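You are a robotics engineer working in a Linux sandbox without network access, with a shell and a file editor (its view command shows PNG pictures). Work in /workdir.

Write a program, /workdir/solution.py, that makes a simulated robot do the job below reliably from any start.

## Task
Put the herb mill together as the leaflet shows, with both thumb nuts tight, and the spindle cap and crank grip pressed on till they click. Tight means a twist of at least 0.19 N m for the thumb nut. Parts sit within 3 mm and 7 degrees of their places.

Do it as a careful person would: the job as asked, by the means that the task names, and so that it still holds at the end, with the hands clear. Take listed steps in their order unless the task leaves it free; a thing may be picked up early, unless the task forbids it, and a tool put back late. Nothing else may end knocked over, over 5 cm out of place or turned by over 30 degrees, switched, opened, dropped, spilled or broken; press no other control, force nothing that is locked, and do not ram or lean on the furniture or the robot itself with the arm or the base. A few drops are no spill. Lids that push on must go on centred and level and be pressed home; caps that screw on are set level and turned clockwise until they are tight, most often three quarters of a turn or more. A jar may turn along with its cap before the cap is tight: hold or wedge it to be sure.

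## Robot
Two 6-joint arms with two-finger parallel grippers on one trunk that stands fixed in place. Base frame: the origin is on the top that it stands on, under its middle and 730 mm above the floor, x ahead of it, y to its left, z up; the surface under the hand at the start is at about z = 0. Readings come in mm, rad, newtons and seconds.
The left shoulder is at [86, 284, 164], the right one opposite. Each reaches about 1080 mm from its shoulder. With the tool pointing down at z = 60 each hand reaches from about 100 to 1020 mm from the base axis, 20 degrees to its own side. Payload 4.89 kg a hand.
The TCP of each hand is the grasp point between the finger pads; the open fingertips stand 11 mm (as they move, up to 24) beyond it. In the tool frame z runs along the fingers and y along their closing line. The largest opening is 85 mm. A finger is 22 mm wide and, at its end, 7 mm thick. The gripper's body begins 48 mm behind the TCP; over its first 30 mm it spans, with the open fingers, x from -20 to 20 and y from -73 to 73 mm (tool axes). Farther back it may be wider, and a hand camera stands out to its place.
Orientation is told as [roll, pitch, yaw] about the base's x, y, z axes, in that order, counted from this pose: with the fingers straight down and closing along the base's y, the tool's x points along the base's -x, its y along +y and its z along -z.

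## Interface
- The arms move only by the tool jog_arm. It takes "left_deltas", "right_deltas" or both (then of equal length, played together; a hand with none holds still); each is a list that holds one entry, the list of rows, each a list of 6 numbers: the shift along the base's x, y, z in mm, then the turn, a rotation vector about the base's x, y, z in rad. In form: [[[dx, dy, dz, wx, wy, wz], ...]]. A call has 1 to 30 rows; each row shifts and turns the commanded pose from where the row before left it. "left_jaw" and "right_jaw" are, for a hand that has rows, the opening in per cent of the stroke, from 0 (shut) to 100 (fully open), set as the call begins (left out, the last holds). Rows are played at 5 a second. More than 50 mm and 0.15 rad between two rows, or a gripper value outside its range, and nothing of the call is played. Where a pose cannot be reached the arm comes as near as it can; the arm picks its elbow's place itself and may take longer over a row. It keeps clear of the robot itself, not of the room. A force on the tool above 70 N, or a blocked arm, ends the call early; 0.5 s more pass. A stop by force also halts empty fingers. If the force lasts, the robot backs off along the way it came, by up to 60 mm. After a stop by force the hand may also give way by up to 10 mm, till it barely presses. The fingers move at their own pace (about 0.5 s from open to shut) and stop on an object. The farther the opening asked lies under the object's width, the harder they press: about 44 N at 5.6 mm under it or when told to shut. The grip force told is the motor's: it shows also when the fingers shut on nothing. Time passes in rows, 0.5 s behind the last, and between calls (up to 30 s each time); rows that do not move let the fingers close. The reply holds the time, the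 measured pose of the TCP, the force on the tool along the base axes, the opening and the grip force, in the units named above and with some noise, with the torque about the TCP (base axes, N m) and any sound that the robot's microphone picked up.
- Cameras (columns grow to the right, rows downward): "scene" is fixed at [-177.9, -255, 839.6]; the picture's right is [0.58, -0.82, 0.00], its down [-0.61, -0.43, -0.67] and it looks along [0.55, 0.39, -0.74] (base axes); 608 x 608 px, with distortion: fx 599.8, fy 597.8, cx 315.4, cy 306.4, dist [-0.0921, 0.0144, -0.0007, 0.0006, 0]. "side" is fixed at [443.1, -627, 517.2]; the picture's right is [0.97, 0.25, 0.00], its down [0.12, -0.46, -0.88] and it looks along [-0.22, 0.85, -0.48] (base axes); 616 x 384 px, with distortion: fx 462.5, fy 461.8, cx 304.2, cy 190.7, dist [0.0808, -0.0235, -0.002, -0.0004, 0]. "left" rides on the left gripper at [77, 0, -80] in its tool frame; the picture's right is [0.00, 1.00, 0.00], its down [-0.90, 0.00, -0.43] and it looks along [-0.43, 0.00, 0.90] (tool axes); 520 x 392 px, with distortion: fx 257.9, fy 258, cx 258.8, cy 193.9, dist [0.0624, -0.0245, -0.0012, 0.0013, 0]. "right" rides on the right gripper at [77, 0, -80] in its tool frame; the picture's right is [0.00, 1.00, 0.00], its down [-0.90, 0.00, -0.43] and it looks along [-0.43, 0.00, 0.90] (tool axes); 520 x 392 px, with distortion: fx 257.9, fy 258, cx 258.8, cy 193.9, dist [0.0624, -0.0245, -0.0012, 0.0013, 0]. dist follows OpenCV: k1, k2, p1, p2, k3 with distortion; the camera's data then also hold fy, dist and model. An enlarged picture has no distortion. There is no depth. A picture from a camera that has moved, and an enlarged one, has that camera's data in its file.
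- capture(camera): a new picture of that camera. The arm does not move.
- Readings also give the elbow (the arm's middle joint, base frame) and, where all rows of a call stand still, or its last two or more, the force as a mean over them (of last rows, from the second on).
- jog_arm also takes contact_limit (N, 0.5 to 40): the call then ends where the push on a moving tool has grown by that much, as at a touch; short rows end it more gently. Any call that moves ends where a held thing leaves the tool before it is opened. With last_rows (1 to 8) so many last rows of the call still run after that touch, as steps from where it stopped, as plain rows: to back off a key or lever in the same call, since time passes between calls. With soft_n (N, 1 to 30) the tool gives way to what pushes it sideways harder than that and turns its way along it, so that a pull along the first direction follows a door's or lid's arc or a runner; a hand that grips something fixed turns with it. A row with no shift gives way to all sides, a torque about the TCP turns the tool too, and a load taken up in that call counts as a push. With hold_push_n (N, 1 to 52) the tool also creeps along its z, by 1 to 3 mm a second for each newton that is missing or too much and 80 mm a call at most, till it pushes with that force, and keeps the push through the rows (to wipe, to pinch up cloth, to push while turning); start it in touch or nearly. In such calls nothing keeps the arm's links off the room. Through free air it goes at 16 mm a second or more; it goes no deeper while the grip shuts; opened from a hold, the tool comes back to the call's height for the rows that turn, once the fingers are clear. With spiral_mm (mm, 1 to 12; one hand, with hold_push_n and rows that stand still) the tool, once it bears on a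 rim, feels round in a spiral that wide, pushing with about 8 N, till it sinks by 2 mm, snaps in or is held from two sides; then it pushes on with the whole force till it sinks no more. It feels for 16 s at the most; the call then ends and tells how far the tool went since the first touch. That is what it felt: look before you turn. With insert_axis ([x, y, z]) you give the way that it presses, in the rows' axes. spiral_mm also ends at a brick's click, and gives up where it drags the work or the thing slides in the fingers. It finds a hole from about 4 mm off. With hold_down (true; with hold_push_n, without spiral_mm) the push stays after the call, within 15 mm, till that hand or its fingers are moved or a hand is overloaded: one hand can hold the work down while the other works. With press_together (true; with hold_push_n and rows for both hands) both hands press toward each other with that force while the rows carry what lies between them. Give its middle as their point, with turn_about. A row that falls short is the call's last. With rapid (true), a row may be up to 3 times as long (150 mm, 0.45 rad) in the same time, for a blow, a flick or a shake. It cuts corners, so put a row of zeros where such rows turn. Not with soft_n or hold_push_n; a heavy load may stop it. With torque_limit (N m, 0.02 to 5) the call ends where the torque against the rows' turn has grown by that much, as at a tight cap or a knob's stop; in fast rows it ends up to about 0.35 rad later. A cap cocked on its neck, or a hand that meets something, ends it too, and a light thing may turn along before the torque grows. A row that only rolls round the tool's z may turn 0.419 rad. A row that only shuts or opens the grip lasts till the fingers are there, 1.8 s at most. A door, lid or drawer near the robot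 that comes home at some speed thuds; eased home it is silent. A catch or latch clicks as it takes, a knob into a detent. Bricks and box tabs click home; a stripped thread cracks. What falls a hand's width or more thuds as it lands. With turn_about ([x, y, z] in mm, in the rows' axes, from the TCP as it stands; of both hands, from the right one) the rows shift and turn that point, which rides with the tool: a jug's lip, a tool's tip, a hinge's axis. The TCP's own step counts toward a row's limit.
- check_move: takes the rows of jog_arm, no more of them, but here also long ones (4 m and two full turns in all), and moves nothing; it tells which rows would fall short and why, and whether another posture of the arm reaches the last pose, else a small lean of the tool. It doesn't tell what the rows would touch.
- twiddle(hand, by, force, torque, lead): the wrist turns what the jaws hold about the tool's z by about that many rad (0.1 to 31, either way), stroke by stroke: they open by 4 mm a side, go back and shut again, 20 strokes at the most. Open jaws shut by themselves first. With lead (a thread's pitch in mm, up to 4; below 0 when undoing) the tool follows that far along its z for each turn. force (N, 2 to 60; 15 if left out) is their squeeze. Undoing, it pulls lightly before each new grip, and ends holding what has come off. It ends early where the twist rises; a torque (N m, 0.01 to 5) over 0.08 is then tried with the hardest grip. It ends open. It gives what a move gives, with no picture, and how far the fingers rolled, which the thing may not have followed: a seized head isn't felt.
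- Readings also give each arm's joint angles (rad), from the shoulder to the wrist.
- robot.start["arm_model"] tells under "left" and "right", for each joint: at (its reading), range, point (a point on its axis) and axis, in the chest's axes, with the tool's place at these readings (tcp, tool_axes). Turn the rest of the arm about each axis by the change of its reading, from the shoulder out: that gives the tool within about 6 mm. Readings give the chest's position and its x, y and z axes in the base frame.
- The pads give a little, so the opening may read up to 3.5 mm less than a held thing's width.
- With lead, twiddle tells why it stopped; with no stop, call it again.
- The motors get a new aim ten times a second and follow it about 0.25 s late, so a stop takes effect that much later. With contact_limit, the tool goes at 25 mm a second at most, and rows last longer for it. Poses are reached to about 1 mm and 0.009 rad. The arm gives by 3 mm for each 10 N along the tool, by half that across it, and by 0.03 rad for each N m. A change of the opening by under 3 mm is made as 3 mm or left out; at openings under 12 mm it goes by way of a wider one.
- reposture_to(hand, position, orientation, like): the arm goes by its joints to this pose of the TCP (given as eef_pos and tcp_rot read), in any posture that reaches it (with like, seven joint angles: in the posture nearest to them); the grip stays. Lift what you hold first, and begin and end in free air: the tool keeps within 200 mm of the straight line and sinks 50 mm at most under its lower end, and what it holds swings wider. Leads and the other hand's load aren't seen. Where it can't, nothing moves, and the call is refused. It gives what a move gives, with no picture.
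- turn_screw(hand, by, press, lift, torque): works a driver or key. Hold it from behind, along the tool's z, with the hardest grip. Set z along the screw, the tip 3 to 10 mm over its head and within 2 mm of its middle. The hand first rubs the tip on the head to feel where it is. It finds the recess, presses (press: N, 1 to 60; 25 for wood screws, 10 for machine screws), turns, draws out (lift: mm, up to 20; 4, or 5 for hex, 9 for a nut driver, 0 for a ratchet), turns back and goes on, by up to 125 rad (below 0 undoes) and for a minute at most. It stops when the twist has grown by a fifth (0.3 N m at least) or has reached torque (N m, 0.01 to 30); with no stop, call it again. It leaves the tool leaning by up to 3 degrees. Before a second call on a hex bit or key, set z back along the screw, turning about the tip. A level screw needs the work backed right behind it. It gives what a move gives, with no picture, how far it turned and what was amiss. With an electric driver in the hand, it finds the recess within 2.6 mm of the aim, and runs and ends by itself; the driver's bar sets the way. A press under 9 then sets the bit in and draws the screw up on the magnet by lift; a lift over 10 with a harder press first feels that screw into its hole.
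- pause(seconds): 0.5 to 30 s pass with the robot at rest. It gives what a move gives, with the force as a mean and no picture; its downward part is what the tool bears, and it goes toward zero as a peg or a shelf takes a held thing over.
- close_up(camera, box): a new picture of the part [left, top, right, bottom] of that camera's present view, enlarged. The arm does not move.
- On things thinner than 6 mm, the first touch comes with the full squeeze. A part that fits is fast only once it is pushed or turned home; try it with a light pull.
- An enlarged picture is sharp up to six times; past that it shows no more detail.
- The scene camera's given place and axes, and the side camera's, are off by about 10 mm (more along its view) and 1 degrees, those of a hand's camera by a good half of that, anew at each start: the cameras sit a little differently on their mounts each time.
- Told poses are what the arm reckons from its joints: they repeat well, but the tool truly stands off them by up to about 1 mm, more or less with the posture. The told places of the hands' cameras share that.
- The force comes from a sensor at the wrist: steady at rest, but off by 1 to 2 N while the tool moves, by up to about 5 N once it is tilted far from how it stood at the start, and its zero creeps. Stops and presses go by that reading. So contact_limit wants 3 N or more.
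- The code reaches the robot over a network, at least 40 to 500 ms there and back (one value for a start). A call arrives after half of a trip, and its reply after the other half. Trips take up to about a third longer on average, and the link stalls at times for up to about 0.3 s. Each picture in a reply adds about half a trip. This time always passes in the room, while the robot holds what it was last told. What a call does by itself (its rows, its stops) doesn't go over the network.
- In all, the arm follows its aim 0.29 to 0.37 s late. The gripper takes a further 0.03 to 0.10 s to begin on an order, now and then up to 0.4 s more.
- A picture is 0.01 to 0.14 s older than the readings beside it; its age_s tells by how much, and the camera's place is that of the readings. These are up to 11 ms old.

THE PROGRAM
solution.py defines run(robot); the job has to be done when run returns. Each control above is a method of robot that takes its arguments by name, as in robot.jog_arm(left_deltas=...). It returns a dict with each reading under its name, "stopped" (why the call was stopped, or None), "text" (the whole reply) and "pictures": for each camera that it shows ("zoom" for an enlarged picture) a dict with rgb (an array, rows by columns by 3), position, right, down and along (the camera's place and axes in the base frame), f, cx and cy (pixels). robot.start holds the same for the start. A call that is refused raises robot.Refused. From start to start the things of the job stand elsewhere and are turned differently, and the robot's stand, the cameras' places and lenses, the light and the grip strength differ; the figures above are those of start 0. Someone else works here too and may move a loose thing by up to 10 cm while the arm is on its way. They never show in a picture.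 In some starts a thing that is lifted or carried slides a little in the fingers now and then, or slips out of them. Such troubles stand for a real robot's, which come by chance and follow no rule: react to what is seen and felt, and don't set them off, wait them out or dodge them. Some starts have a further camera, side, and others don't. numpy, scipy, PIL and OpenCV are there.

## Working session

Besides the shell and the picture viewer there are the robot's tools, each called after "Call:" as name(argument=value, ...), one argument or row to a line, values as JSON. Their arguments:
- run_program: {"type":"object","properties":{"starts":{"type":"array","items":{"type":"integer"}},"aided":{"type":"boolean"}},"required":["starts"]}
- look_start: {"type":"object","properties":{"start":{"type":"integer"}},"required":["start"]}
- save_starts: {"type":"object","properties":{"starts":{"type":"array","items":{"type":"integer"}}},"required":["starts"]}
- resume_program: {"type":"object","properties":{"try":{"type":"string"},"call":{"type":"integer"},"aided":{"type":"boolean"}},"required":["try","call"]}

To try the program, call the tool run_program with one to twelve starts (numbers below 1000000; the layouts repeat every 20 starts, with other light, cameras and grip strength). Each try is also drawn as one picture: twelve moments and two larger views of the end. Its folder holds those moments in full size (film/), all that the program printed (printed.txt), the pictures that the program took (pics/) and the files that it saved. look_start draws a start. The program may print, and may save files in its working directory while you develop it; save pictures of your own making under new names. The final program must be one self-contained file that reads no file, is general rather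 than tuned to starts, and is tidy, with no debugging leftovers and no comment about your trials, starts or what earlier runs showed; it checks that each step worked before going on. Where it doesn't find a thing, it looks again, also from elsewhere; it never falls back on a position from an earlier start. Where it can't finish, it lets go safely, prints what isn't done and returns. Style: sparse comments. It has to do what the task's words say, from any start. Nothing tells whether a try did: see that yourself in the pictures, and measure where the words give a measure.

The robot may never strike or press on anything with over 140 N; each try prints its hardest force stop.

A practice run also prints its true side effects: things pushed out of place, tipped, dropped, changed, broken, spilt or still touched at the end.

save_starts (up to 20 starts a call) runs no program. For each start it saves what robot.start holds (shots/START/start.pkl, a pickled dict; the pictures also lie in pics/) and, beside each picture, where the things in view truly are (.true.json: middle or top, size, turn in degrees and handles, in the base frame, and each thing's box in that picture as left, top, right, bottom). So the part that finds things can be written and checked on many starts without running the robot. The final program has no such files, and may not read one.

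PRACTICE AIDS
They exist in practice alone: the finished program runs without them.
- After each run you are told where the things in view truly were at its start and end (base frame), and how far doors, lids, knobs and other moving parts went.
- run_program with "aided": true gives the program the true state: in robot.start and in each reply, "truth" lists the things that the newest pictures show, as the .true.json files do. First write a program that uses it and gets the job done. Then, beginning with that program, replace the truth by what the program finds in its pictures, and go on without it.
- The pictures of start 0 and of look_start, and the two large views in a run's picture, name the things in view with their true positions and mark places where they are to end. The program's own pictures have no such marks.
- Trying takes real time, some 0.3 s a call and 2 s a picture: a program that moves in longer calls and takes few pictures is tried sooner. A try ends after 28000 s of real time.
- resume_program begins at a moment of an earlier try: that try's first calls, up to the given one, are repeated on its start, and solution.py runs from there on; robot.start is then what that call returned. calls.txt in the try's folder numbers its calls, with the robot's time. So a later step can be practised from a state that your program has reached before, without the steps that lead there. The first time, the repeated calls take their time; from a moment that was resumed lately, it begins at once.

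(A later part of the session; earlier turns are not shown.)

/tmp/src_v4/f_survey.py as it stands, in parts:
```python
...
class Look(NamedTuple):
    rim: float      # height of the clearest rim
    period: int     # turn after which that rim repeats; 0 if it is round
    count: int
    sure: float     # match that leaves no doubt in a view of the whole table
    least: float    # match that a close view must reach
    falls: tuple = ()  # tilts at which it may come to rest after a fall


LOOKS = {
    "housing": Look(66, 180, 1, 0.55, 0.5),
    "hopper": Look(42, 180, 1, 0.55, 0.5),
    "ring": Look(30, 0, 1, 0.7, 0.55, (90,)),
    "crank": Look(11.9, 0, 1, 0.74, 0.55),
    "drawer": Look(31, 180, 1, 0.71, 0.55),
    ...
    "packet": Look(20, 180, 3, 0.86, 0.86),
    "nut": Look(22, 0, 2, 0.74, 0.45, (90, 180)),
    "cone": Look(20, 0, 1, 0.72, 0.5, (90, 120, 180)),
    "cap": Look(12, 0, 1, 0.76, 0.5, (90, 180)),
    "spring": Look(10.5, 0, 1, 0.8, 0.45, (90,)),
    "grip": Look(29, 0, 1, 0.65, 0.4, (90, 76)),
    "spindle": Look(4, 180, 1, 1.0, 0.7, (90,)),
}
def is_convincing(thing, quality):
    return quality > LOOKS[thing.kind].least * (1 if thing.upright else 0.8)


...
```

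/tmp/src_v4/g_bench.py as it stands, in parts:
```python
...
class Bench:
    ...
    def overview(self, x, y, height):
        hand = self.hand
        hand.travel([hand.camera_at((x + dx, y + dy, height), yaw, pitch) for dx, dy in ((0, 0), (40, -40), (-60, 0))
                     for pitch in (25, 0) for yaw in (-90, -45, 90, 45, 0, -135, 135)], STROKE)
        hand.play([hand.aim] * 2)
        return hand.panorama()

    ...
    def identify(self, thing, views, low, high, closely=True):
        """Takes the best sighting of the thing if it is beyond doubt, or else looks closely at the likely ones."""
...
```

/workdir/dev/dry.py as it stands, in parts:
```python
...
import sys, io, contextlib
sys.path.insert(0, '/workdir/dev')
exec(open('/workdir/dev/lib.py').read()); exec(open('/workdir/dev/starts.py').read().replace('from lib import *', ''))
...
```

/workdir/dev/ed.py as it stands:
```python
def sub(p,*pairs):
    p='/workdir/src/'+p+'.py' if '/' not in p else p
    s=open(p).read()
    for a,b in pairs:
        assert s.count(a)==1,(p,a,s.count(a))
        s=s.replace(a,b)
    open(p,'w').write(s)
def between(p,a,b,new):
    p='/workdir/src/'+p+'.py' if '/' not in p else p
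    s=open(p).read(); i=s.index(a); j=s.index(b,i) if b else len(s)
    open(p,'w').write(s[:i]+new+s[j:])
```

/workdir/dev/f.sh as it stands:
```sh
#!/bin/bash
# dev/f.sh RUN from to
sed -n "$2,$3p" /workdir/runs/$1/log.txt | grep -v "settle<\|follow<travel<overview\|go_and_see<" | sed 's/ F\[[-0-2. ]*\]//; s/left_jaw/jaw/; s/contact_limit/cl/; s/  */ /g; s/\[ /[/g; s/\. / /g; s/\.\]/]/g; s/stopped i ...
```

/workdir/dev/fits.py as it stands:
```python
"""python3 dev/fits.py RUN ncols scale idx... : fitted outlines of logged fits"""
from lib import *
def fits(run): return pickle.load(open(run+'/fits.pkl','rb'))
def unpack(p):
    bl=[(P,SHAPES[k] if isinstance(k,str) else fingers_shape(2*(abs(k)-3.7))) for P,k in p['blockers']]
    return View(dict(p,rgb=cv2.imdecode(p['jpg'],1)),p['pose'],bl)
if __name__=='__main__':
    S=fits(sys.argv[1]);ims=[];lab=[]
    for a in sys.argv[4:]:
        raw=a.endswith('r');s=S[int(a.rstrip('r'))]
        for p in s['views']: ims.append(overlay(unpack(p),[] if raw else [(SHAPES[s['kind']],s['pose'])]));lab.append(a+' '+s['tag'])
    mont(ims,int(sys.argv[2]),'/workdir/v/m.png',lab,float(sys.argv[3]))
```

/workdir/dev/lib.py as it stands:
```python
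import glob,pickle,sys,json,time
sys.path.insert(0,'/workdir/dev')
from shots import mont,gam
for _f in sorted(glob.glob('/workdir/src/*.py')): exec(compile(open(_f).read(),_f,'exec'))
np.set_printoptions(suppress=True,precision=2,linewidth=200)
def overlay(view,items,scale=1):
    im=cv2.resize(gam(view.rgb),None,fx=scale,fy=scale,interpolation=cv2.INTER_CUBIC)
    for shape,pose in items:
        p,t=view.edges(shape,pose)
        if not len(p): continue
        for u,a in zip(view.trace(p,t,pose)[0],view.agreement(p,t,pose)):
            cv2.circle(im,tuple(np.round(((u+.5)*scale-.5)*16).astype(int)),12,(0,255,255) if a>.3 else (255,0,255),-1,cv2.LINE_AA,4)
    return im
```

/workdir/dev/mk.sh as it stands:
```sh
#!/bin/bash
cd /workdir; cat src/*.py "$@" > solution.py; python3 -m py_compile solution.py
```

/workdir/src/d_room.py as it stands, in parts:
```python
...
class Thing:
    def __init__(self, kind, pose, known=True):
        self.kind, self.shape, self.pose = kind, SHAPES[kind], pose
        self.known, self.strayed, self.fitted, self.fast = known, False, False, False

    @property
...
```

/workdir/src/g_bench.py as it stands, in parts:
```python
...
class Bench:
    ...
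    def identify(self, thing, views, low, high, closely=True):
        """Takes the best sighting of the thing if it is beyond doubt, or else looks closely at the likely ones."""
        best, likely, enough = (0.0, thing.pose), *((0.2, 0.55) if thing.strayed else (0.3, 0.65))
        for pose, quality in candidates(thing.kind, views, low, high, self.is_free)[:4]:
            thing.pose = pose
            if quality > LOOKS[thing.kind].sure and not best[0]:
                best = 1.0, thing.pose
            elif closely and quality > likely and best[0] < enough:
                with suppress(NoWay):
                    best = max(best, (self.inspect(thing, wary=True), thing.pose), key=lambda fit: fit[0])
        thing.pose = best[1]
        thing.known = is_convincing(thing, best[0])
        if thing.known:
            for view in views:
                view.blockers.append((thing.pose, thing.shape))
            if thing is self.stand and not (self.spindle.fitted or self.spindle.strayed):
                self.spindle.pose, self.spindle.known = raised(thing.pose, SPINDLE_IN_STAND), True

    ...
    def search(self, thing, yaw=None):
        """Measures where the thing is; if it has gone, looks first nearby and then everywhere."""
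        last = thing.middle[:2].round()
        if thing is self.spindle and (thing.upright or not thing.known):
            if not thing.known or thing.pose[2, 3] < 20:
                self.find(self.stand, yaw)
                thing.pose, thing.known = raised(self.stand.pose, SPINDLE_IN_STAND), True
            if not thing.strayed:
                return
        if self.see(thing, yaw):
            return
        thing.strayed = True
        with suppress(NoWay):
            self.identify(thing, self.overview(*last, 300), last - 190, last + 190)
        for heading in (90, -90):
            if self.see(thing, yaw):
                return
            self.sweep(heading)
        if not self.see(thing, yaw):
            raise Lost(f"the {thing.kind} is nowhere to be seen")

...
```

```bash
cd /workdir && for r in 048_start126 044_start106; do grep -n "grip\|== s[uw]\|== clear\|== bring" runs/$r/log.txt | head -36 | cut -c1-150; echo; done
```

```text
4:== survey 
27:   candidates grip fit14 0.37@367,468 0.22@79,19 0.15@31,533 0.07@76,-11
48:   candidates grip fit27 0.22@79,19 0.19@402,-250 0.15@31,533 0.07@76,-11
50:== clear_site 
62:== bring_out ring
78:== bring_out cone
96:   candidates grip fit38 0.29@-58,-58 0.27@91,26 0.24@-58,149 0.24@107,-50
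99:   fit39 fallen grip 0.34@-52,-51,t90,y180 0.19@-60,-42,t76,y-105 0.18@-60,-79,t76,y103 0.18@-60,-42,t76,y-105
105:   fit43 fallen grip 0.14@97,20,t76,y148 0.12@73,39,t90,y-33 0.12@98,45,t76,y-122 0.11@110,38,t90,y-152
111:   fit47 fallen grip 0.15@-61,131,t90,y105 0.13@-65,127,t76,y92 0.13@-60,133,t90,y109 0.12@-60,158,t76,y-108
117:   fit51 fallen grip 0.27@112,-48,t90,y156 0.26@109,-35,t76,y-132 0.23@110,-33,t90,y-126 0.20@98,-58,t76,y76
123:   fit55 fallen grip 0.26@-46,-54,t76,y-177 0.19@-55,-31,t76,y-101 0.19@-56,-31,t76,y-101 0.17@-48,-46,t90,y168
124:== sweep 
149:   candidates grip fit56 0.60@501,-159 0.15@580,-66 0.10@62,-24 0.04@226,113
150:   candidates grip fit57 0.60@501,-159 0.15@580,-66 0.10@62,-24 0.04@226,113
153:   fit58 fallen grip 0.67@501,-159,t0,y0 0.24@497,-141,t90,y-81 0.24@501,-141,t76,y-92 0.23@482,-154,t76,y-17
159:   fit62 fallen grip 0.70@501,-159,t0,y0 0.26@518,-155,t76,y-170 0.25@486,-149,t90,y-35 0.24@507,-175,t76,y113
373:#431 t527 set_opening<regrip<screw_on l [350.9 116.3 127.1] [  0.   0. -50.] w31.1 g0 F[-1.  1.  1.]  left_jaw=36.5 
374:#432 t533 regrip<screw_on<fit l [350.8 116.2 127. ] [  0.  -0. 140.] w31.1 g0 F[-0.  0.  0.]   
375:#433 t534 set_opening<regrip<screw_on l [350.9 116.3 127.1] [  0.  -0. 140.] w24.4 g40 F[0. 1. 1.]  left_jaw=0 
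378:#436 t548 set_opening<regrip<screw_on l [350.7 116.2 127. ] [  0.  -0. 171.] w31.1 g0 F[-1.  1. -0.]  left_jaw=36.5 
379:#437 t554 regrip<screw_on<fit l [350.6 116.4 126.8] [ 0.  0. 46.] w31.1 g0 F[0. 0. 0.]   
380:#438 t558 regrip<screw_on<fit l [350.5 116.4 127.1] [  0.   0. 140.] w31.1 g0 F[ 0. -0.  0.]   
381:#439 t559 set_opening<regrip<screw_on l [350.5 116.5 127.2] [  0.   0. 140.] w24.4 g40 F[ 0. -0.  0.]  left_jaw=0 
384:#442 t573 set_opening<regrip<screw_on l [351.5 116.3 127.1] [  0.  -0. 171.] w31.1 g0 F[-1.  0. -1.]  left_jaw=36.5 
385:#443 t579 regrip<screw_on<fit l [351.3 116.3 126.9] [ 0.  0. 46.] w31.1 g0 F[-1.  0.  0.]   
386:#444 t583 regrip<screw_on<fit l [351.2 116.3 127.5] [ -0.   0. 141.] w31.1 g0 F[ 0.  0. -0.]   
387:#445 t584 set_opening<regrip<screw_on l [351.1 116.2 127.7] [  0.   0. 141.] w24.4 g40 F[-1. -2.  0.]  left_jaw=0 
390:#448 t597 set_opening<regrip<screw_on l [351.2 116.2 127.8] [  0.   0. 170.] w31.1 g0 F[-1.  0.  0.]  left_jaw=36.5 
391:#449 t604 regrip<screw_on<fit l [350.8 116.2 126.7] [ 0.  0. 46.] w31.1 g0 F[0. 0. 0.]   
392:#450 t608 regrip<screw_on<fit l [350.7 116.2 127.2] [  0.   0. 140.] w31.1 g0 F[-0.  0.  0.]   
393:#451 t609 set_opening<regrip<screw_on l [350.6 116.3 127.4] [  0.   0. 140.] w24.4 g39 F[0. 1. 1.]  left_jaw=0 
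396:#454 t623 set_opening<regrip<screw_on l [351.1 116.2 127.2] [  0.  -0. 171.] w31.1 g0 F[0. 0. 0.]  left_jaw=36.5 
397:#455 t630 regrip<screw_on<fit l [350.9 116.2 127. ] [ 0.  0. 46.] w31.1 g0 F[0. 0. 0.]   
398:#456 t633 regrip<screw_on<fit l [350.8 116.1 127.3] [  0.   0. 140.] w31.1 g0 F[-0.  1. -1.]   
399:#457 t634 set_opening<regrip<screw_on l [351.  116.3 127.4] [  0.   0. 140.] w24.1 g40 F[-1.  1. -1.]  left_jaw=0 

4:== survey 
27:   candidates grip fit14 0.22@117,-242 0.20@81,19 0.18@622,-67 0.15@37,534
35:   candidates grip fit20 0.22@117,-242 0.20@81,19 0.18@622,-67 0.15@37,534
37:== clear_site 
49:== bring_out ring
65:== bring_out cone
83:   candidates grip fit31 0.39@-58,-56 0.37@108,-50 0.28@-57,142 0.22@93,50
86:   fit32 fallen grip 0.28@-45,-59,t76,y-179 0.24@-76,-65,t90,y2 0.23@-55,-38,t76,y-101 0.23@-56,-78,t76,y99
92:   fit36 fallen grip 0.42@96,-43,t76,y-25 0.41@96,-44,t90,y-27 0.38@121,-60,t90,y145 0.37@95,-45,t90,y-18
98:   fit40 fallen grip 0.27@-51,143,t90,y-180 0.25@-80,135,t90,y-4 0.25@-80,138,t76,y-1 0.24@-58,150,t76,y-104
104:   fit44 fallen grip 0.34@97,58,t0,y0 0.33@78,58,t90,y-1 0.32@108,53,t90,y159 0.32@107,54,t76,y166
110:   fit48 fallen grip 0.43@95,-51,t90,y-8 0.43@97,-50,t90,y-11 0.41@98,-50,t76,y-11 0.41@97,-47,t76,y-19
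111:== stand_up grip
114:!! stand_up: the grip is no longer where it was
115:!! clear_site: the grip is no longer where it was
117:== clear_site 
128:   candidates grip fit52 0.48@218,54 0.41@147,-161 0.22@69,11 0.18@228,103
131:   fit53 fallen grip 0.29@212,52,t90,y44 0.29@222,62,t0,y0 0.27@209,65,t76,y-12 0.27@212,52,t90,y44
135:   fit55 fallen grip 0.19@144,-161,t90,y-36 0.19@140,-175,t76,y26 0.18@131,-159,t90,y27 0.17@165,-160,t90,y-140
139:   fit57 fallen grip 0.30@79,2,t90,y177 0.29@68,18,t76,y-93 0.29@70,-10,t90,y100 0.28@71,-7,t76,y101
143:== sweep 
169:   candidates grip fit61 0.70@500,-159 0.41@624,-162 0.31@356,503 0.19@715,-64
172:   fit62 fallen grip 0.90@500,-159,t0,y0 0.35@496,-176,t76,y73 0.35@496,-176,t76,y73 0.32@483,-159,t76,y-4
386:#447 t551 set_opening<regrip<screw_on l [350.8 116.2 128.2] [ -0.   0. -49.] w31.4 g0 F[ 1. -1.  1.]  left_jaw=36.5 
387:#448 t557 regrip<screw_on<fit l [350.7 116.1 128.1] [  0.   0. 141.] w31.4 g0 F[ 0. -1.  1.]   
388:#449 t558 set_opening<regrip<screw_on l [350.7 116.1 128.3] [  0.   0. 141.] w24.3 g31 F[ 0. -0.  2.]  left_jaw=0 
391:#452 t569 set_opening<regrip<screw_on l [351.8 116.  128.4] [  0.  -0. 171.] w31.4 g0 F[ 0. -1.  0.]  left_jaw=36.5 
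392:#453 t576 regrip<screw_on<fit l [351.6 116.  128.2] [ 0.  0. 46.] w31.4 g0 F[ 0. -1.  1.]   
393:#454 t579 regrip<screw_on<fit l [351.5 116.  128.6] [  0.   0. 141.] w31.4 g0 F[-1. -0. -0.]   
394:#455 t581 set_opening<regrip<screw_on l [351.4 115.8 128.7] [  0.   0. 141.] w24.3 g31 F[-0. -4. -0.]  left_jaw=0 
397:#458 t594 set_opening<regrip<screw_on l [351.1 115.6 126.6] [  0.   0. 171.] w31.4 g0 F[-0. -0.  1.]  left_jaw=36.5 
398:#459 t601 regrip<screw_on<fit l [351.2 116.5 128.1] [ 0.  0. 46.] w31.4 g0 F[-0. -1.  1.]   
399:#460 t604 regrip<screw_on<fit l [351.1 116.5 128.4] [  0.   0. 141.] w31.4 g0 F[-0. -0.  0.]   
400:#461 t606 set_opening<regrip<screw_on l [350.9 116.2 128.4] [  0.   0. 141.] w24.3 g31 F[-1. -2.  0.]  left_jaw=0 
403:#464 t619 set_opening<regrip<screw_on l [350.8 116.2 128.4] [  0.   0. 171.] w31.7 g0 F[-0. -0.  0.]  left_jaw=36.5 
404:#465 t626 regrip<screw_on<fit l [351.4 116.1 128.2] [ 0.  0. 46.] w31.7 g0 F[-0.  0.  1.]   
```

```bash
cd /workdir && python3 dev/fits.py runs/044_start106 3 0.8 36 48 44 32 40 57
```

```text
(no output)
```

View /workdir/v/m.png

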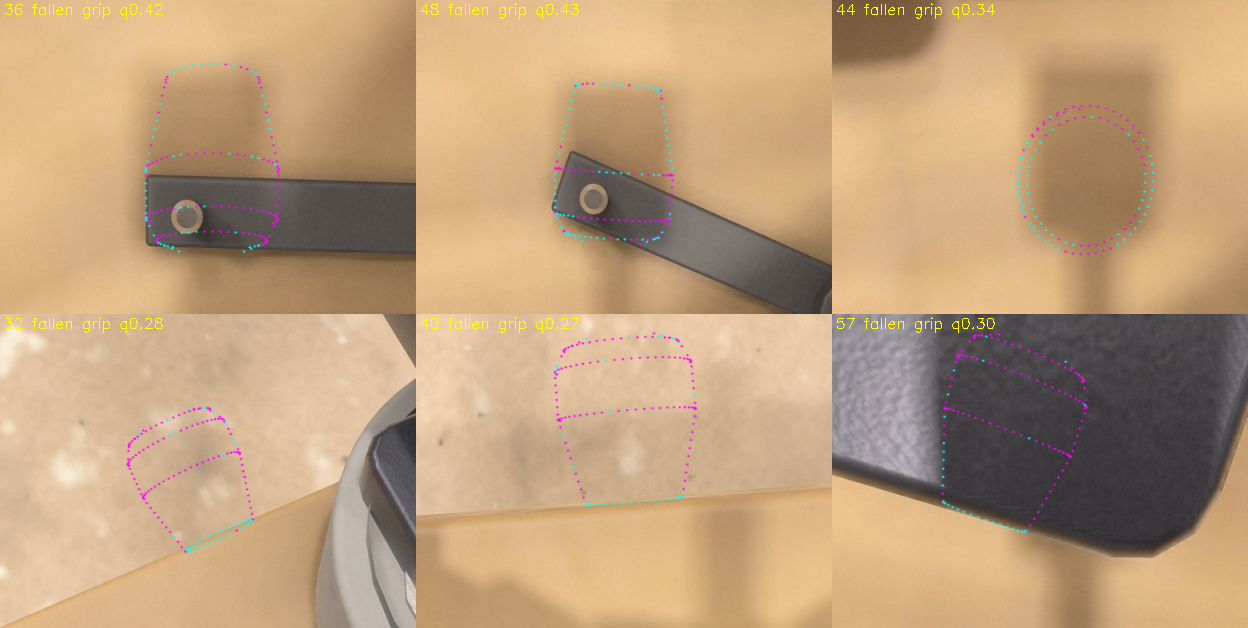

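```bash
cd /workdir && python3 - <<'EOF'
import sys; sys.path.insert(0,'/workdir/dev')
from ed import *
sub('f_survey',('''    falls: tuple = ()  # tilts at which it may come to rest after a fall
''','''    falls: tuple = ()   # tilts at which it may come to rest after a fall
    lying: float = 1.0  # match that a close view must reach then
'''),
('"ring": Look(30, 0, 1, 0.7, 0.55, (90,)),','"ring": Look(30, 0, 1, 0.7, 0.55, (90,), 0.44),'),
('0.45, (90, 180)),\n    "cone"','0.45, (90, 180), 0.42),\n    "cone"'),
('(90, 120, 180)),','(90, 120, 180), 0.45),'),
('"cap": Look(12, 0, 1, 0.76, 0.5, (90, 180)),','"cap": Look(12, 0, 1, 0.76, 0.5, (86, 180), 0.42),'),
('0.8, 0.45, (90,)),','0.8, 0.45, (90,), 0.36),'),
('(90, 76)),','(90, 76), 0.48),'),
('1.0, 0.7, (90,)),','1.0, 0.7, (90,), 0.54),'),
('return quality > LOOKS[thing.kind].least * (1 if thing.upright else 0.8)','return quality > (LOOKS[thing.kind].least if thing.upright else LOOKS[thing.kind].lying)'))
sub('d_room',('''        self.known, self.strayed, self.fitted, self.fast = known, False, False, False
''','''        self.known = self.sighted = known
        self.strayed = self.fitted = self.fast = False
'''))
sub('g_bench',('''        if thing.known:
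            for view in views:
''','''        if thing.known:
            thing.sighted = True
            for view in views:
'''),('''        thing.strayed = True
        with suppress(NoWay):
            self.identify(thing, self.overview(*last, 300), last - 190, last + 190)
''','''        thing.strayed |= thing.sighted
        with suppress(NoWay):
            if thing.strayed:
                self.identify(thing, self.overview(*last, 300), last - 190, last + 190)
'''))
EOF
sed -n 7,36p src/f_survey.py; grep -n "strayed" src/*.py | cut -c1-170
```

```text
class Look(NamedTuple):
    rim: float      # height of the clearest rim
    period: int     # turn after which that rim repeats; 0 if it is round
    count: int
    sure: float     # match that leaves no doubt in a view of the whole table
    least: float    # match that a close view must reach
    falls: tuple = ()   # tilts at which it may come to rest after a fall
    lying: float = 1.0  # match that a close view must reach then


LOOKS = {
    "housing": Look(66, 180, 1, 0.55, 0.5),
    "hopper": Look(42, 180, 1, 0.55, 0.5),
    "ring": Look(30, 0, 1, 0.7, 0.55, (90,), 0.44),
    "crank": Look(11.9, 0, 1, 0.74, 0.55),
    "drawer": Look(31, 180, 1, 0.71, 0.55),
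    "stand": Look(30, 90, 1, 0.69, 0.5),
    "packet": Look(20, 180, 3, 0.86, 0.86),
    "nut": Look(22, 0, 2, 0.74, 0.45, (90, 180), 0.42),
    "cone": Look(20, 0, 1, 0.72, 0.5, (90, 120, 180), 0.45),
    "cap": Look(12, 0, 1, 0.76, 0.5, (86, 180), 0.42),
    "spring": Look(10.5, 0, 1, 0.8, 0.45, (90,), 0.36),
    "grip": Look(29, 0, 1, 0.65, 0.4, (90, 76), 0.48),
    "spindle": Look(4, 180, 1, 1.0, 0.7, (90,), 0.54),
}


def is_convincing(thing, quality):
    return quality > (LOOKS[thing.kind].least if thing.upright else LOOKS[thing.kind].lying)

src/d_room.py:10:        self.strayed = self.fitted = self.fast = False
src/e_hand.py:84:                part.known, part.strayed = False, True
src/g_bench.py:132:        best, likely, enough = (0.0, thing.pose), *((0.2, 0.55) if thing.strayed else (0.3, 0.65))
src/g_bench.py:146:            if thing is self.stand and not (self.spindle.fitted or self.spindle.strayed):
src/g_bench.py:151:        doubtful = thing.strayed and LOOKS[thing.kind].falls and not (thing.upright and thing.pose[2, 3] > 2)
src/g_bench.py:179:            if not thing.strayed:
src/g_bench.py:183:        thing.strayed |= thing.sighted
src/g_bench.py:185:            if thing.strayed:
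src/g_bench.py:199:                thing.strayed = not thing.upright
```

```bash
cd /workdir && cat dev/drop.py
```

```text
# ---- dev only: lets parts fall, to exercise the recovery
def drop_test(self):
    self.measure_room(); self.survey()
    hand = self.hand
    for kind, tilt in PLAN:
        part = self.all(kind)[0]
        log('#### DROP', kind, tilt)
        try:
            self.find(part)
            if kind == 'spindle':
                self.take(part, self.picks(part, [Grip((0, 0, 75), 8, ANY_YAW, 55)], (-35, -45))); hand.rise(40)
            else:
                self.take(part, self.picks(part, GRIPS[kind][:1], (-35,))); hand.rise(40)
            rest = part.shape.grounded(turn(90, hand.pose[:3, 1]) @ part.pose)
            for lift in (0, 3, 6, 10):
                spots = list(islice(self.spots(part, hand.grasp, hand.opening, raised(rest, lift)), 10))
                if spots: break
            log('spots', len(spots), lift)
            spot = spots[hand.travel([raised(s, 32) @ inv(hand.grasp) for s in spots])]
            hand.move(raised(spot, 1) @ inv(hand.grasp), 6.0, still=1)
            hand.let_go(); hand.rise(30)
            if tilt == 180:
                part.pose = spot; part.strayed = True; self.search(part)
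                fallen = part.pose
                def over(p): return part.shape.grounded(turn(90, unit(np.cross(EZ, p[:3, 2]))) @ fallen)
                self.take(part, self.picks(part, grips_of(part), (55, -35), lambda p: tilt_of(over(p.pose)) > 150 or kind == 'cone' and tilt_of(over(p.pose)) > 140))
                after = part.shape.grounded(turn(180 - tilt_of(fallen), unit(np.cross(EZ, hand.pose[:3, 2]))) @ fallen); hand.rise(25); self.set_down(rest=after)
            part.known, part.strayed = False, True
            part.pose = flat(*(spot[:2, 3] + (40, -30)), 0, 80)
            log('#### RECOVER', kind)
            if kind == 'spindle':
                self.find(self.housing); self.measure_mill(); self.fit(part, self.slip_on)
            else:
                self.attempt(lambda: self.find(part) or True, 2)
            print(kind, tilt, 'recovered', part.pose[:3, 3].round())
        except (Failed, Lost, IndexError) as e:
            print(kind, tilt, 'FAILED', e); hand.load = None; hand.rise(30)
Assembly.steps = lambda self: [('drop test', lambda: drop_test(self))]
```

```bash
cd /workdir && sed -i 's/or True, 2)/or True)/' dev/drop.py && echo "PLAN = [('cap',180),('ring',90),('grip',90),('spring',90),('nut',180),('cone',90)]" > /tmp/plan.py && dev/mk.sh dev/log.py dev/drop.py /tmp/plan.py && awk 'length>120' src/*.py
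```

```text
(no output)
```

Call:
run_program(
  starts=[6,25],
  aided=true,
)

```text
start 6: the program ran to its end; ended at 404 s after 296 calls; force stops 0; side effects: none; picture: runs/049_start6/film.png
truly, at the start (base frame, mm): mill housing middle [343.0, 179.0, 52.0], turned -94.0 degrees; catch drawer middle [387.0, 441.0, 19.0], turned 18.0 degrees; spindle middle [364.0, 327.0, 59.0], turned -62.0 degrees; burr spring middle [233.0, 117.0, 6.0], turned -133.0 degrees; cone burr middle [236.0, 213.0, 10.0], turned 178.0 degrees; ring burr middle [130.0, 154.0, 15.0], turned 84.0 degrees; hopper middle [409.0, -2.0, 21.0], turned -88.0 degrees; crank middle [132.0, -25.0, 10.0], turned -116.0 degrees; thumb nut middle [463.0, 187.0, 11.0], turned 20.0 degrees; thumb nut middle [204.0, -3.0, 11.0], turned -53.0 degrees; spindle cap middle [255.0, 14.0, 8.0], turned 52.0 degrees; crank grip middle [501.0, -159.0, 16.0], turned 109.0 degrees; cornflower tea packet middle [460.0, -222.0, 10.0], turned -90.0 degrees; leaflet middle [619.0, 168.0, 133.0], turned -87.0 degrees; marigold tea packet middle [360.0, -222.0, 10.0], turned -90.0 degrees; spindle stand middle [364.0, 327.0, 15.0], turned -62.0 degrees
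truly, at the end (base frame, mm): mill housing middle [343.0, 179.0, 52.0], turned -94.0 degrees; catch drawer middle [387.0, 441.0, 19.0], turned 18.0 degrees; spindle middle [364.0, 327.0, 59.0], turned -62.0 degrees; burr spring middle [200.0, 109.0, 6.0], turned -104.0 degrees; cone burr middle [154.0, 224.0, 10.0], turned -176.0 degrees; ring burr middle [202.0, 320.0, 15.0], turned -139.0 degrees; hopper middle [409.0, -2.0, 21.0], turned -88.0 degrees; crank middle [132.0, -25.0, 10.0], turned -116.0 degrees; thumb nut middle [463.0, 187.0, 11.0], turned 20.0 degrees; thumb nut middle [231.0, -40.0, 11.0], turned -49.0 degrees; spindle cap middle [295.0, 1.0, 8.0], turned 72.0 degrees; crank grip middle [495.0, -141.0, 13.0], turned 177.0 degrees; cream mailer back wall middle [412.0, -490.0, 2.0], turned to -0.0 degrees (shut 90.0, open 0.0); cream mailer middle [327.0, -490.0, 2.0], turned -90.0 degrees; cream mailer left back ear middle [411.0, -375.0, 2.0], turned to 0.0 degrees (shut 90.0, open 0.0); cream mailer lid middle [496.0, -490.0, 2.0], turned to -0.0 degrees (shut 90.0, open 0.0)
truly, parts that move: cream mailer back wall turns from 90 (shut) to 0 (open) degrees: -0 at the start, -0 to -0 on the way, -0 at the end; cream mailer left back ear turns from 90 (shut) to 0 (open) degrees: 0 at the start, 0 to 0 on the way, 0 at the end; cream mailer lid turns from 90 (shut) to 0 (open) degrees: -0 at the start, -0 to -0 on the way, -0 at the end; cream mailer left inner wall turns from 90 (shut) to 0 (open) degrees: 0 at the start, 0 to 0 on the way, 0 at the end; cream mailer left lid wing turns from 90 (shut) to 0 (open) degrees: 0 at the start, 0 to 0 on the way, 0 at the end; cream mailer left wall top turns from 90 (shut) to 0 (open) degrees: 0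 at the start, 0 to 0 on the way, 0 at the end
cap 180 FAILED there is no way to grip the cap
ring 90 recovered [202. 320.   0.]
grip 90 FAILED the grip slipped out of the fingers
spring 90 recovered [201. 110.   0.]
nut 180 recovered [231. -40.   0.]
cone 90 FAILED the cone is no longer where it was
The herb mill is together.

start 25: the program ran to its end; ended at 1064 s after 692 calls; force stops 0; side effects: none; picture: runs/049_start25/film.png
truly, at the start (base frame, mm): mill housing middle [378.0, 100.0, 52.0], turned -90.0 degrees; catch drawer middle [142.0, 242.0, 19.0], turned -144.0 degrees; spindle middle [452.0, 249.0, 59.0], turned -82.0 degrees; burr spring middle [344.0, 233.0, 6.0], turned -52.0 degrees; cone burr middle [190.0, 99.0, 10.0], turned 39.0 degrees; ring burr middle [368.0, 295.0, 15.0], turned 40.0 degrees; hopper middle [411.0, -80.0, 21.0], turned 91.0 degrees; crank middle [204.0, -63.0, 10.0], turned -41.0 degrees; thumb nut middle [332.0, -209.0, 11.0], turned 150.0 degrees; thumb nut middle [229.0, 185.0, 11.0], turned 87.0 degrees; spindle cap middle [303.0, -27.0, 8.0], turned 68.0 degrees; crank grip middle [226.0, 43.0, 16.0], turned -145.0 degrees; spindle stand middle [452.0, 249.0, 15.0], turned -82.0 degrees; leaflet middle [623.0, 39.0, 133.0], turned -88.0 degrees; cornflower tea packet middle [460.0, -272.0, 10.0], turned -90.0 degrees; marigold tea packet middle [360.0, -272.0, 10.0], turned -90.0 degrees
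truly, at the end (base frame, mm): 
truly, parts that move: cream mailer left back ear turns from 90 (shut) to 0 (open) degrees: 0 at the start, 0 to 0 on the way, 0 at the end; cream mailer back wall turns from 90 (shut) to 0 (open) degrees: -0 at the start, -0 to -0 on the way, -0 at the end; cream mailer left outer wall turns from 90 (shut) to 0 (open) degrees: -0 at the start, -0 to -0 on the way, -0 at the end; cream mailer left inner wall turns from 90 (shut) to 0 (open) degrees: 0 at the start, 0 to 0 on the way, 0 at the end; cream mailer left wall top turns from 90 (shut) to 0 (open) degrees: 0 at the start, 0 to 0 on the way, 0 at the end
cap 180 FAILED there is no way to grip the cap
ring 90 recovered [291. 321.   0.]
grip 90 FAILED the grip is nowhere to be seen
spring 90 recovered [ 291. -130.    0.]
nut 180 recovered [230.  20.   0.]
cone 90 FAILED the cone is nowhere to be seen
The herb mill is together.
```

```bash
cd /workdir && dev/mk.sh dev/log.py; r=049_start25; for k in "cap 180" "grip 90" "cone 90"; do n=$(grep -n "DROP $k" runs/$r/log.txt | cut -d: -f1); dev/f.sh $r $n $((n+42)) 150 | grep -v "inspect<identify\|follow<travel<go_and\|rise<" | awk '/DROP/{c++} c<2' | head -24; echo; done
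```

```text
#### DROP cap 180
 fit15 inspect<see cap q0.98 d[-0 0.1 0 0 0 0 ] at [302.8 -26.7 0 ] yaw 0.0
#44 t81 follow<take<drop_test l [293.3 -24 50 ] [-0 -35 -15] w36.0 g0 jaw=42.4 
 fit16 take<drop_test cap q0.92 d[0.2 0 0 0 0 0 ] at [303 -26.7 0 ] yaw 0.0
#46 t84 take<drop_test<run l [292.8 -24 27.4] [0 -35 -15] w36.0 g0 cl=7 
#47 t85 set_opening<take<drop_test l [292.9 -24 27.5] [-0 -35 -15] w19.6 g41 jaw=0 
 TRUTH cap [303.0, -27.0, 48.0] yaw 68.0 tilt 0 z [40.0, 55.0]
spots 10 0
#50 t95 follow<travel<drop_test l [272.6 -49.2 51.9] [0 55 -149] w19.6 g40 
 TRUTH cap [290.0, -39.0, 42.0] yaw -60.0 tilt 90 z [30.0, 53.0]
#51 t97 follow<travel<drop_test l [272.7 -49 52 ] [0 55 -149] w19.6 g41 
#52 t100 drop_test<run<run l [272.7 -49.4 22.7] [0 55 -150] w19.6 g40 F[-2 -1 8] 
 TRUTH cap [290.0, -40.0, 13.0] yaw -60.0 tilt 90 z [1.0, 24.0]
#53 t102 set_opening<let_go<drop_test l [272.7 -49.4 22.7] [0 55 -150] w31.6 g0 jaw=37.2 
 TRUTH cap [274.0, -49.0, 8.0] yaw -50.0 tilt 180 z [0.0, 15.0]
 fit17 fallen cap 0.28@278,-42,t86,y-60 0.24@276,-42,t86,y-32 0.19@284,-26,t86,y-105 0.19@279,-55,t86,y72
#61 t116 overview<search<drop_test l [289.8 -76.2 186 ] [0 25 -90] w85.3 g0 
 candidates cap fit18 0.76@274,-49 0.46@335,-194 0.45@345,-163 0.26@357,-200
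 fit19 fallen cap 0.89@274,-49,t180,y0 0.42@274,-49,t0,y0 0.30@271,-48,t86,y-15 0.29@275,-44,t86,y-48

#### DROP grip 90
 fit30 inspect<see grip q0.89 d[-0.2 0.1 0 0 0 0 ] at [226 43.7 0 ] yaw 0.0
#127 t230 follow<take<drop_test l [217.6 39.2 62.1] [-0 -35 30] w41.6 g0 jaw=49.4 
 fit31 take<drop_test grip q0.51 d[0.4 0.2 0 0 0 0 ] at [226.3 44 0 ] yaw 0.0
#129 t233 take<drop_test<run l [217.9 38.9 30.7] [-0 -35 30] w41.6 g0 cl=7 
#133 t239 set_opening<take<drop_test l [217.7 38.9 30.8] [-0 -35 30] w25.6 g41 jaw=0 
 TRUTH grip [226.0, 44.0, 55.0] yaw -145.0 tilt 0 z [40.0, 71.0]
spots 10 0
#136 t248 follow<travel<drop_test l [238.5 7.1 54.5] [-0 55 -60] w25.6 g40 
 TRUTH grip [231.0, 20.0, 45.0] yaw -150.0 tilt 90 z [31.0, 59.0]
#137 t250 drop_test<run<run l [238.5 7 23.2] [-0 55 -60] w25.6 g41 
 TRUTH grip [231.0, 20.0, 14.0] yaw -151.0 tilt 90 z [0.0, 28.0]
#138 t252 set_opening<let_go<drop_test l [238.5 7 23.3] [-0 55 -60] w37.2 g0 jaw=44.2 
#### RECOVER grip
#142 t259 overview<search<find l [262.7 -33.1 186.2] [-0 25 -90] w85.3 g0 
 candidates grip fit32 0.48@241,20 0.35@337,-156 0.23@330,-175 0.00@411,187
 fit33 fallen grip 0.38@239,7,t90,y120 0.33@248,25,t90,y-155 0.31@248,24,t76,y-156 0.29@226,35,t90,y-62
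 fit37 fallen grip 0.19@354,-169,t76,y164 0.18@355,-169,t76,y162 0.18@329,-156,t90,y-38 0.17@356,-169,t90,y165
 fit40 fallen grip 0.26@324,-169,t90,y-10 0.26@324,-168,t90,y-14 0.26@343,-170,t76,y-109 0.24@324,-171,t76,y-4
== sweep 

#### DROP cone 90
 fit91 inspect<see cone q0.88 d[0.1 -0 0 0 0 -1 ] at [189.7 99.5 0 ] yaw 0.0
#480 t768 follow<take<drop_test l [179.2 99.6 54.6] [0 -35 -0] w47.2 g0 jaw=55.6 
 fit92 take<drop_test cone q0.71 d[0.2 0.1 0 0 0 0.5] at [190 99.5 0 ] yaw 0.5
#482 t771 take<drop_test<run l [179.1 100 24.6] [0 -35 -0] w47.2 g0 cl=7 
#486 t777 set_opening<take<drop_test l [178.9 99.5 25.5] [0 -35 0] w31.6 g41 F[-2 0 5] jaw=0 
spots 10 0
#489 t784 follow<travel<drop_test l [211.8 121.7 59.7] [0 55 45] w31.6 g40 
#490 t787 drop_test<run<run l [211.7 121.5 28.5] [0 55 45] w31.6 g41 
#491 t789 set_opening<let_go<drop_test l [211.7 121.5 28.5] [0 55 45] w43.3 g0 jaw=51.3 
#### RECOVER cone
#495 t798 overview<search<find l [232.3 37.5 186.4] [0 25 -90] w85.3 g0 
 candidates cone fit93 0.20@261,156 0.18@182,-12 0.17@270,57 0.17@291,-101
== sweep 
```

```bash
cd /workdir && sed -n '1,/^def match/p' src/c_vision.py; python3 dev/fits.py runs/049_start25 4 0.7 93r 33 32r
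```

```text
# ---------------------------------------------------------------- fitting shapes to pictures


class View:
    """An undistorted picture, its camera's pose, and what may block its sight, the fingers first."""

    def __init__(self, picture, pose, blockers=()):
        self.rgb, self.pose, self.blockers = picture["rgb"], pose, list(blockers)
        self.focal, self.centre = picture["f"], np.array([picture["cx"], picture["cy"]])
        self.size = np.array(self.rgb.shape[1::-1])
        self.image = cv2.GaussianBlur(self.rgb.astype(np.float32), (0, 0), 0.9)
        self.field, self.grain = edge_field(self.image)
        self.blurred = {0: self.field}

    def pixels(self, points):
        local = apply(inv(self.pose), points)
        return local[..., :2] / np.maximum(local[..., 2:], 1.0) * self.focal + self.centre

    def inside(self, pixels, border=3):
        return np.all((pixels > border) & (pixels < self.size - 1 - border), -1)

    def blocked(self, points):
        hidden = np.zeros(len(points), bool)
        for pose, shape in self.blockers:
            hidden |= shape.hides(apply(inv(pose), points), apply(inv(pose), self.pose[:3, 3]))
        return hidden

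    @cached_property
    def clear(self):
        """A mask of the picture that is 0 where the fingers are."""
        pose, fingers = self.blockers[0]
        mask = np.ones(self.rgb.shape[:2], np.float32)
        for *centre, hx, hy, hz, _ in fingers.blocks:
            corners = apply(pose, centre + CORNERS * (hx, hy, hz))
            cv2.fillConvexPoly(mask, cv2.convexHull(self.pixels(corners).astype(np.int32)), 0)
        return mask

    def edges(self, shape, pose):
        points, tangents = shape.outline(apply(inv(pose), self.pose[:3, 3]))
        placed = apply(pose, points)
        seen = self.inside(self.pixels(placed)) & ~self.blocked(placed)
        return points[seen], tangents[seen]

    def trace(self, points, tangents, poses):
        """Pixels and edge directions for a stack of poses."""
        local = inv(self.pose) @ poses
        at = points @ local[..., :3, :3].swapaxes(-1, -2) + local[..., None, :3, 3]
        along = tangents @ local[..., :3, :3].swapaxes(-1, -2)
        ray = at[..., :2] / np.maximum(at[..., 2:], 1.0)
        return ray * self.focal + self.centre, unit(along[..., :2] - ray * along[..., 2:])

    def agreement(self, points, tangents, poses, blur=0):
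        """Per pose and point: 1 where the picture has an edge that runs the same way."""
        if blur not in self.blurred:
            self.blurred[blur] = cv2.GaussianBlur(self.field, (0, 0), blur)
        pixels, along = self.trace(points, tangents, poses)
        at = np.clip(np.rint(pixels), 0, self.size - 1).astype(int)
        field = self.blurred[blur][at[..., 1], at[..., 0]]
        ax, ay = along[..., 0], along[..., 1]
        return (field[..., 0] * (ay * ay - ax * ax) - field[..., 1] * 2 * ax * ay) * self.inside(pixels)

    def nearest_edges(self, points, tangents, pose, reach):
        """Lines (normal, offset) of the picture's edges next to the points, and which were found."""
        pixels, along = self.trace(points, tangents, pose)
        normals = np.c_[-along[:, 1], along[:, 0]]
        steps = np.arange(-reach - 1.0, reach + 1.1, 0.5)
        profile = 0.0
        for aside in (-1.5, 0.0, 1.5):
            at = (pixels + aside * along)[:, None] + normals[:, None] * steps[:, None]
            profile += cv2.remap(self.image, at.astype(np.float32), None, cv2.INTER_LINEAR,
                                 borderMode=cv2.BORDER_REPLICATE) / 3
        slope = norm(profile[:, 2:] - profile[:, :-2])
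        before, peak, after, steps = slope[:, :-2], slope[:, 1:-1], slope[:, 2:], steps[2:-2]
        merit = np.sqrt(peak) * np.exp(-(steps / reach) ** 2)
        merit *= (peak >= after) & (peak > before) & (peak > 0.8 * self.grain)
        best = np.arange(len(points)), merit.argmax(1)
        bend = np.minimum(before[best] - 2 * peak[best] + after[best], -1e-6)
        offsets = steps[best[1]] + 0.25 * (before[best] - after[best]) / bend
        return normals, np.sum(pixels * normals, 1) + offsets, merit[best] > 0


def edge_field(image, grain=None):
    """Edge direction as a doubled angle, with a length that saturates above the picture's grain."""
    gx, gy = (cv2.Sobel(image, cv2.CV_32F, *order, scale=1 / 8) for order in ((1, 0), (0, 1)))
    xx, yy, xy = (gx * gx).sum(2), (gy * gy).sum(2), (gx * gy).sum(2)
    grain = grain or max(2.2 * float(np.sqrt(np.percentile((xx + yy)[::3, ::3], 35))), 1.5)
    return np.dstack([xx - yy, 2 * xy]) / (xx + yy + grain ** 2)[..., None], grain


def nudged(pose, sixes, axes):
    """The pose, shifted (mm) and turned (degrees) along and about the given axes by each row of six."""
    moves = np.tile(np.eye(4), (len(sixes), 1, 1))
    moves[:, :3, :3], moves[:, :3, 3] = rot(np.radians(sixes[:, 3:])), sixes[:, :3]
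    return axes @ moves @ inv(axes) @ pose


def search(shape, views, guess, spans, axes):
    """Coarse-to-fine search for the best-matching poses within the spans (mm and degrees)."""
    sights = [(view, *view.edges(shape, guess)) for view in views]
    sights = [(view, p[::1 + len(p) // 260], t[::1 + len(p) // 260]) for view, p, t in sights if len(p)]
    if not sights:
        return np.zeros((1, 6))
    probes = nudged(guess, np.r_[np.zeros((1, 6)), np.eye(6)], axes)
    traces = [view.trace(p, t, probes)[0] for view, p, t in sights]
    gain = np.max([norm(trace[1:] - trace[0]).mean(1) for trace in traces], 0) + 1e-6
    cell = 2
    while np.prod(2 * np.rint(spans * gain / cell) + 1) > 5000:
        cell *= 2
    counts = np.rint(spans * gain / cell)
    grid = np.stack(np.meshgrid(*[np.arange(-n, n + 1) for n in counts]), -1).reshape(-1, 6) * cell / gain
    around = np.stack(np.meshgrid(*[[-1, 0, 1] if span else [0] for span in spans]), -1).reshape(-1, 6)
    while True:
        poses = nudged(guess, grid, axes)
        score = sum(view.agreement(p, t, poses, 0.55 * cell if cell > 1 else 0).sum(1) for view, p, t in sights)
        best = []
        for index in np.argsort(-score)[:400]:
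            if all(np.abs((grid[index] - other) * gain).max() > 1.5 * cell for other in best):
                best.append(grid[index])
                if len(best) == (3 if cell == 1 else min(24, 2500 // len(around))):
                    break
        if cell == 1:
            return np.array(best)
        cell //= 2
        limit = spans + 2 * cell / gain
        grid = (np.array(best)[:, None] + around * cell / gain).reshape(-1, 6).clip(-limit, limit)


def refine(shape, views, guess, six, sigmas, axes):
    """Robust least squares on the nearest edges; sigmas say how far each freedom may stray."""
    free = np.flatnonzero(sigmas)
    six = six.copy()
    for reach in (3.0, 2.5, 2.0, 2.0):
        pose, sights = nudged(guess, six[None], axes)[0], []
        for view in views:
            points, tangents = view.edges(shape, pose)
            if len(points):
                normals, offsets, found = view.nearest_edges(points, tangents, pose, reach)
                sights.append((view, points[found], tangents[found], normals[found], offsets[found]))
        for _ in range(3 if sights else 0):
            poses = nudged(guess, np.r_[[six], six + 0.01 * np.eye(6)[free]], axes)
            errors = np.hstack([np.sum(view.trace(p, t, poses)[0] * n, -1) - d for view, p, t, n, d in sights])
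            slopes, weights = (errors[1:] - errors[0]) / 0.01, 0.3 / (1 + (errors[0] * 3 / reach) ** 2)
            prior = sigmas[free] ** -2.0
            six[free] -= np.linalg.solve((slopes * weights) @ slopes.T + np.diag(prior),
                                         (slopes * weights) @ errors[0] + prior * six[free])
    return nudged(guess, six[None], axes)[0]


def match(shape, views, pose):
```

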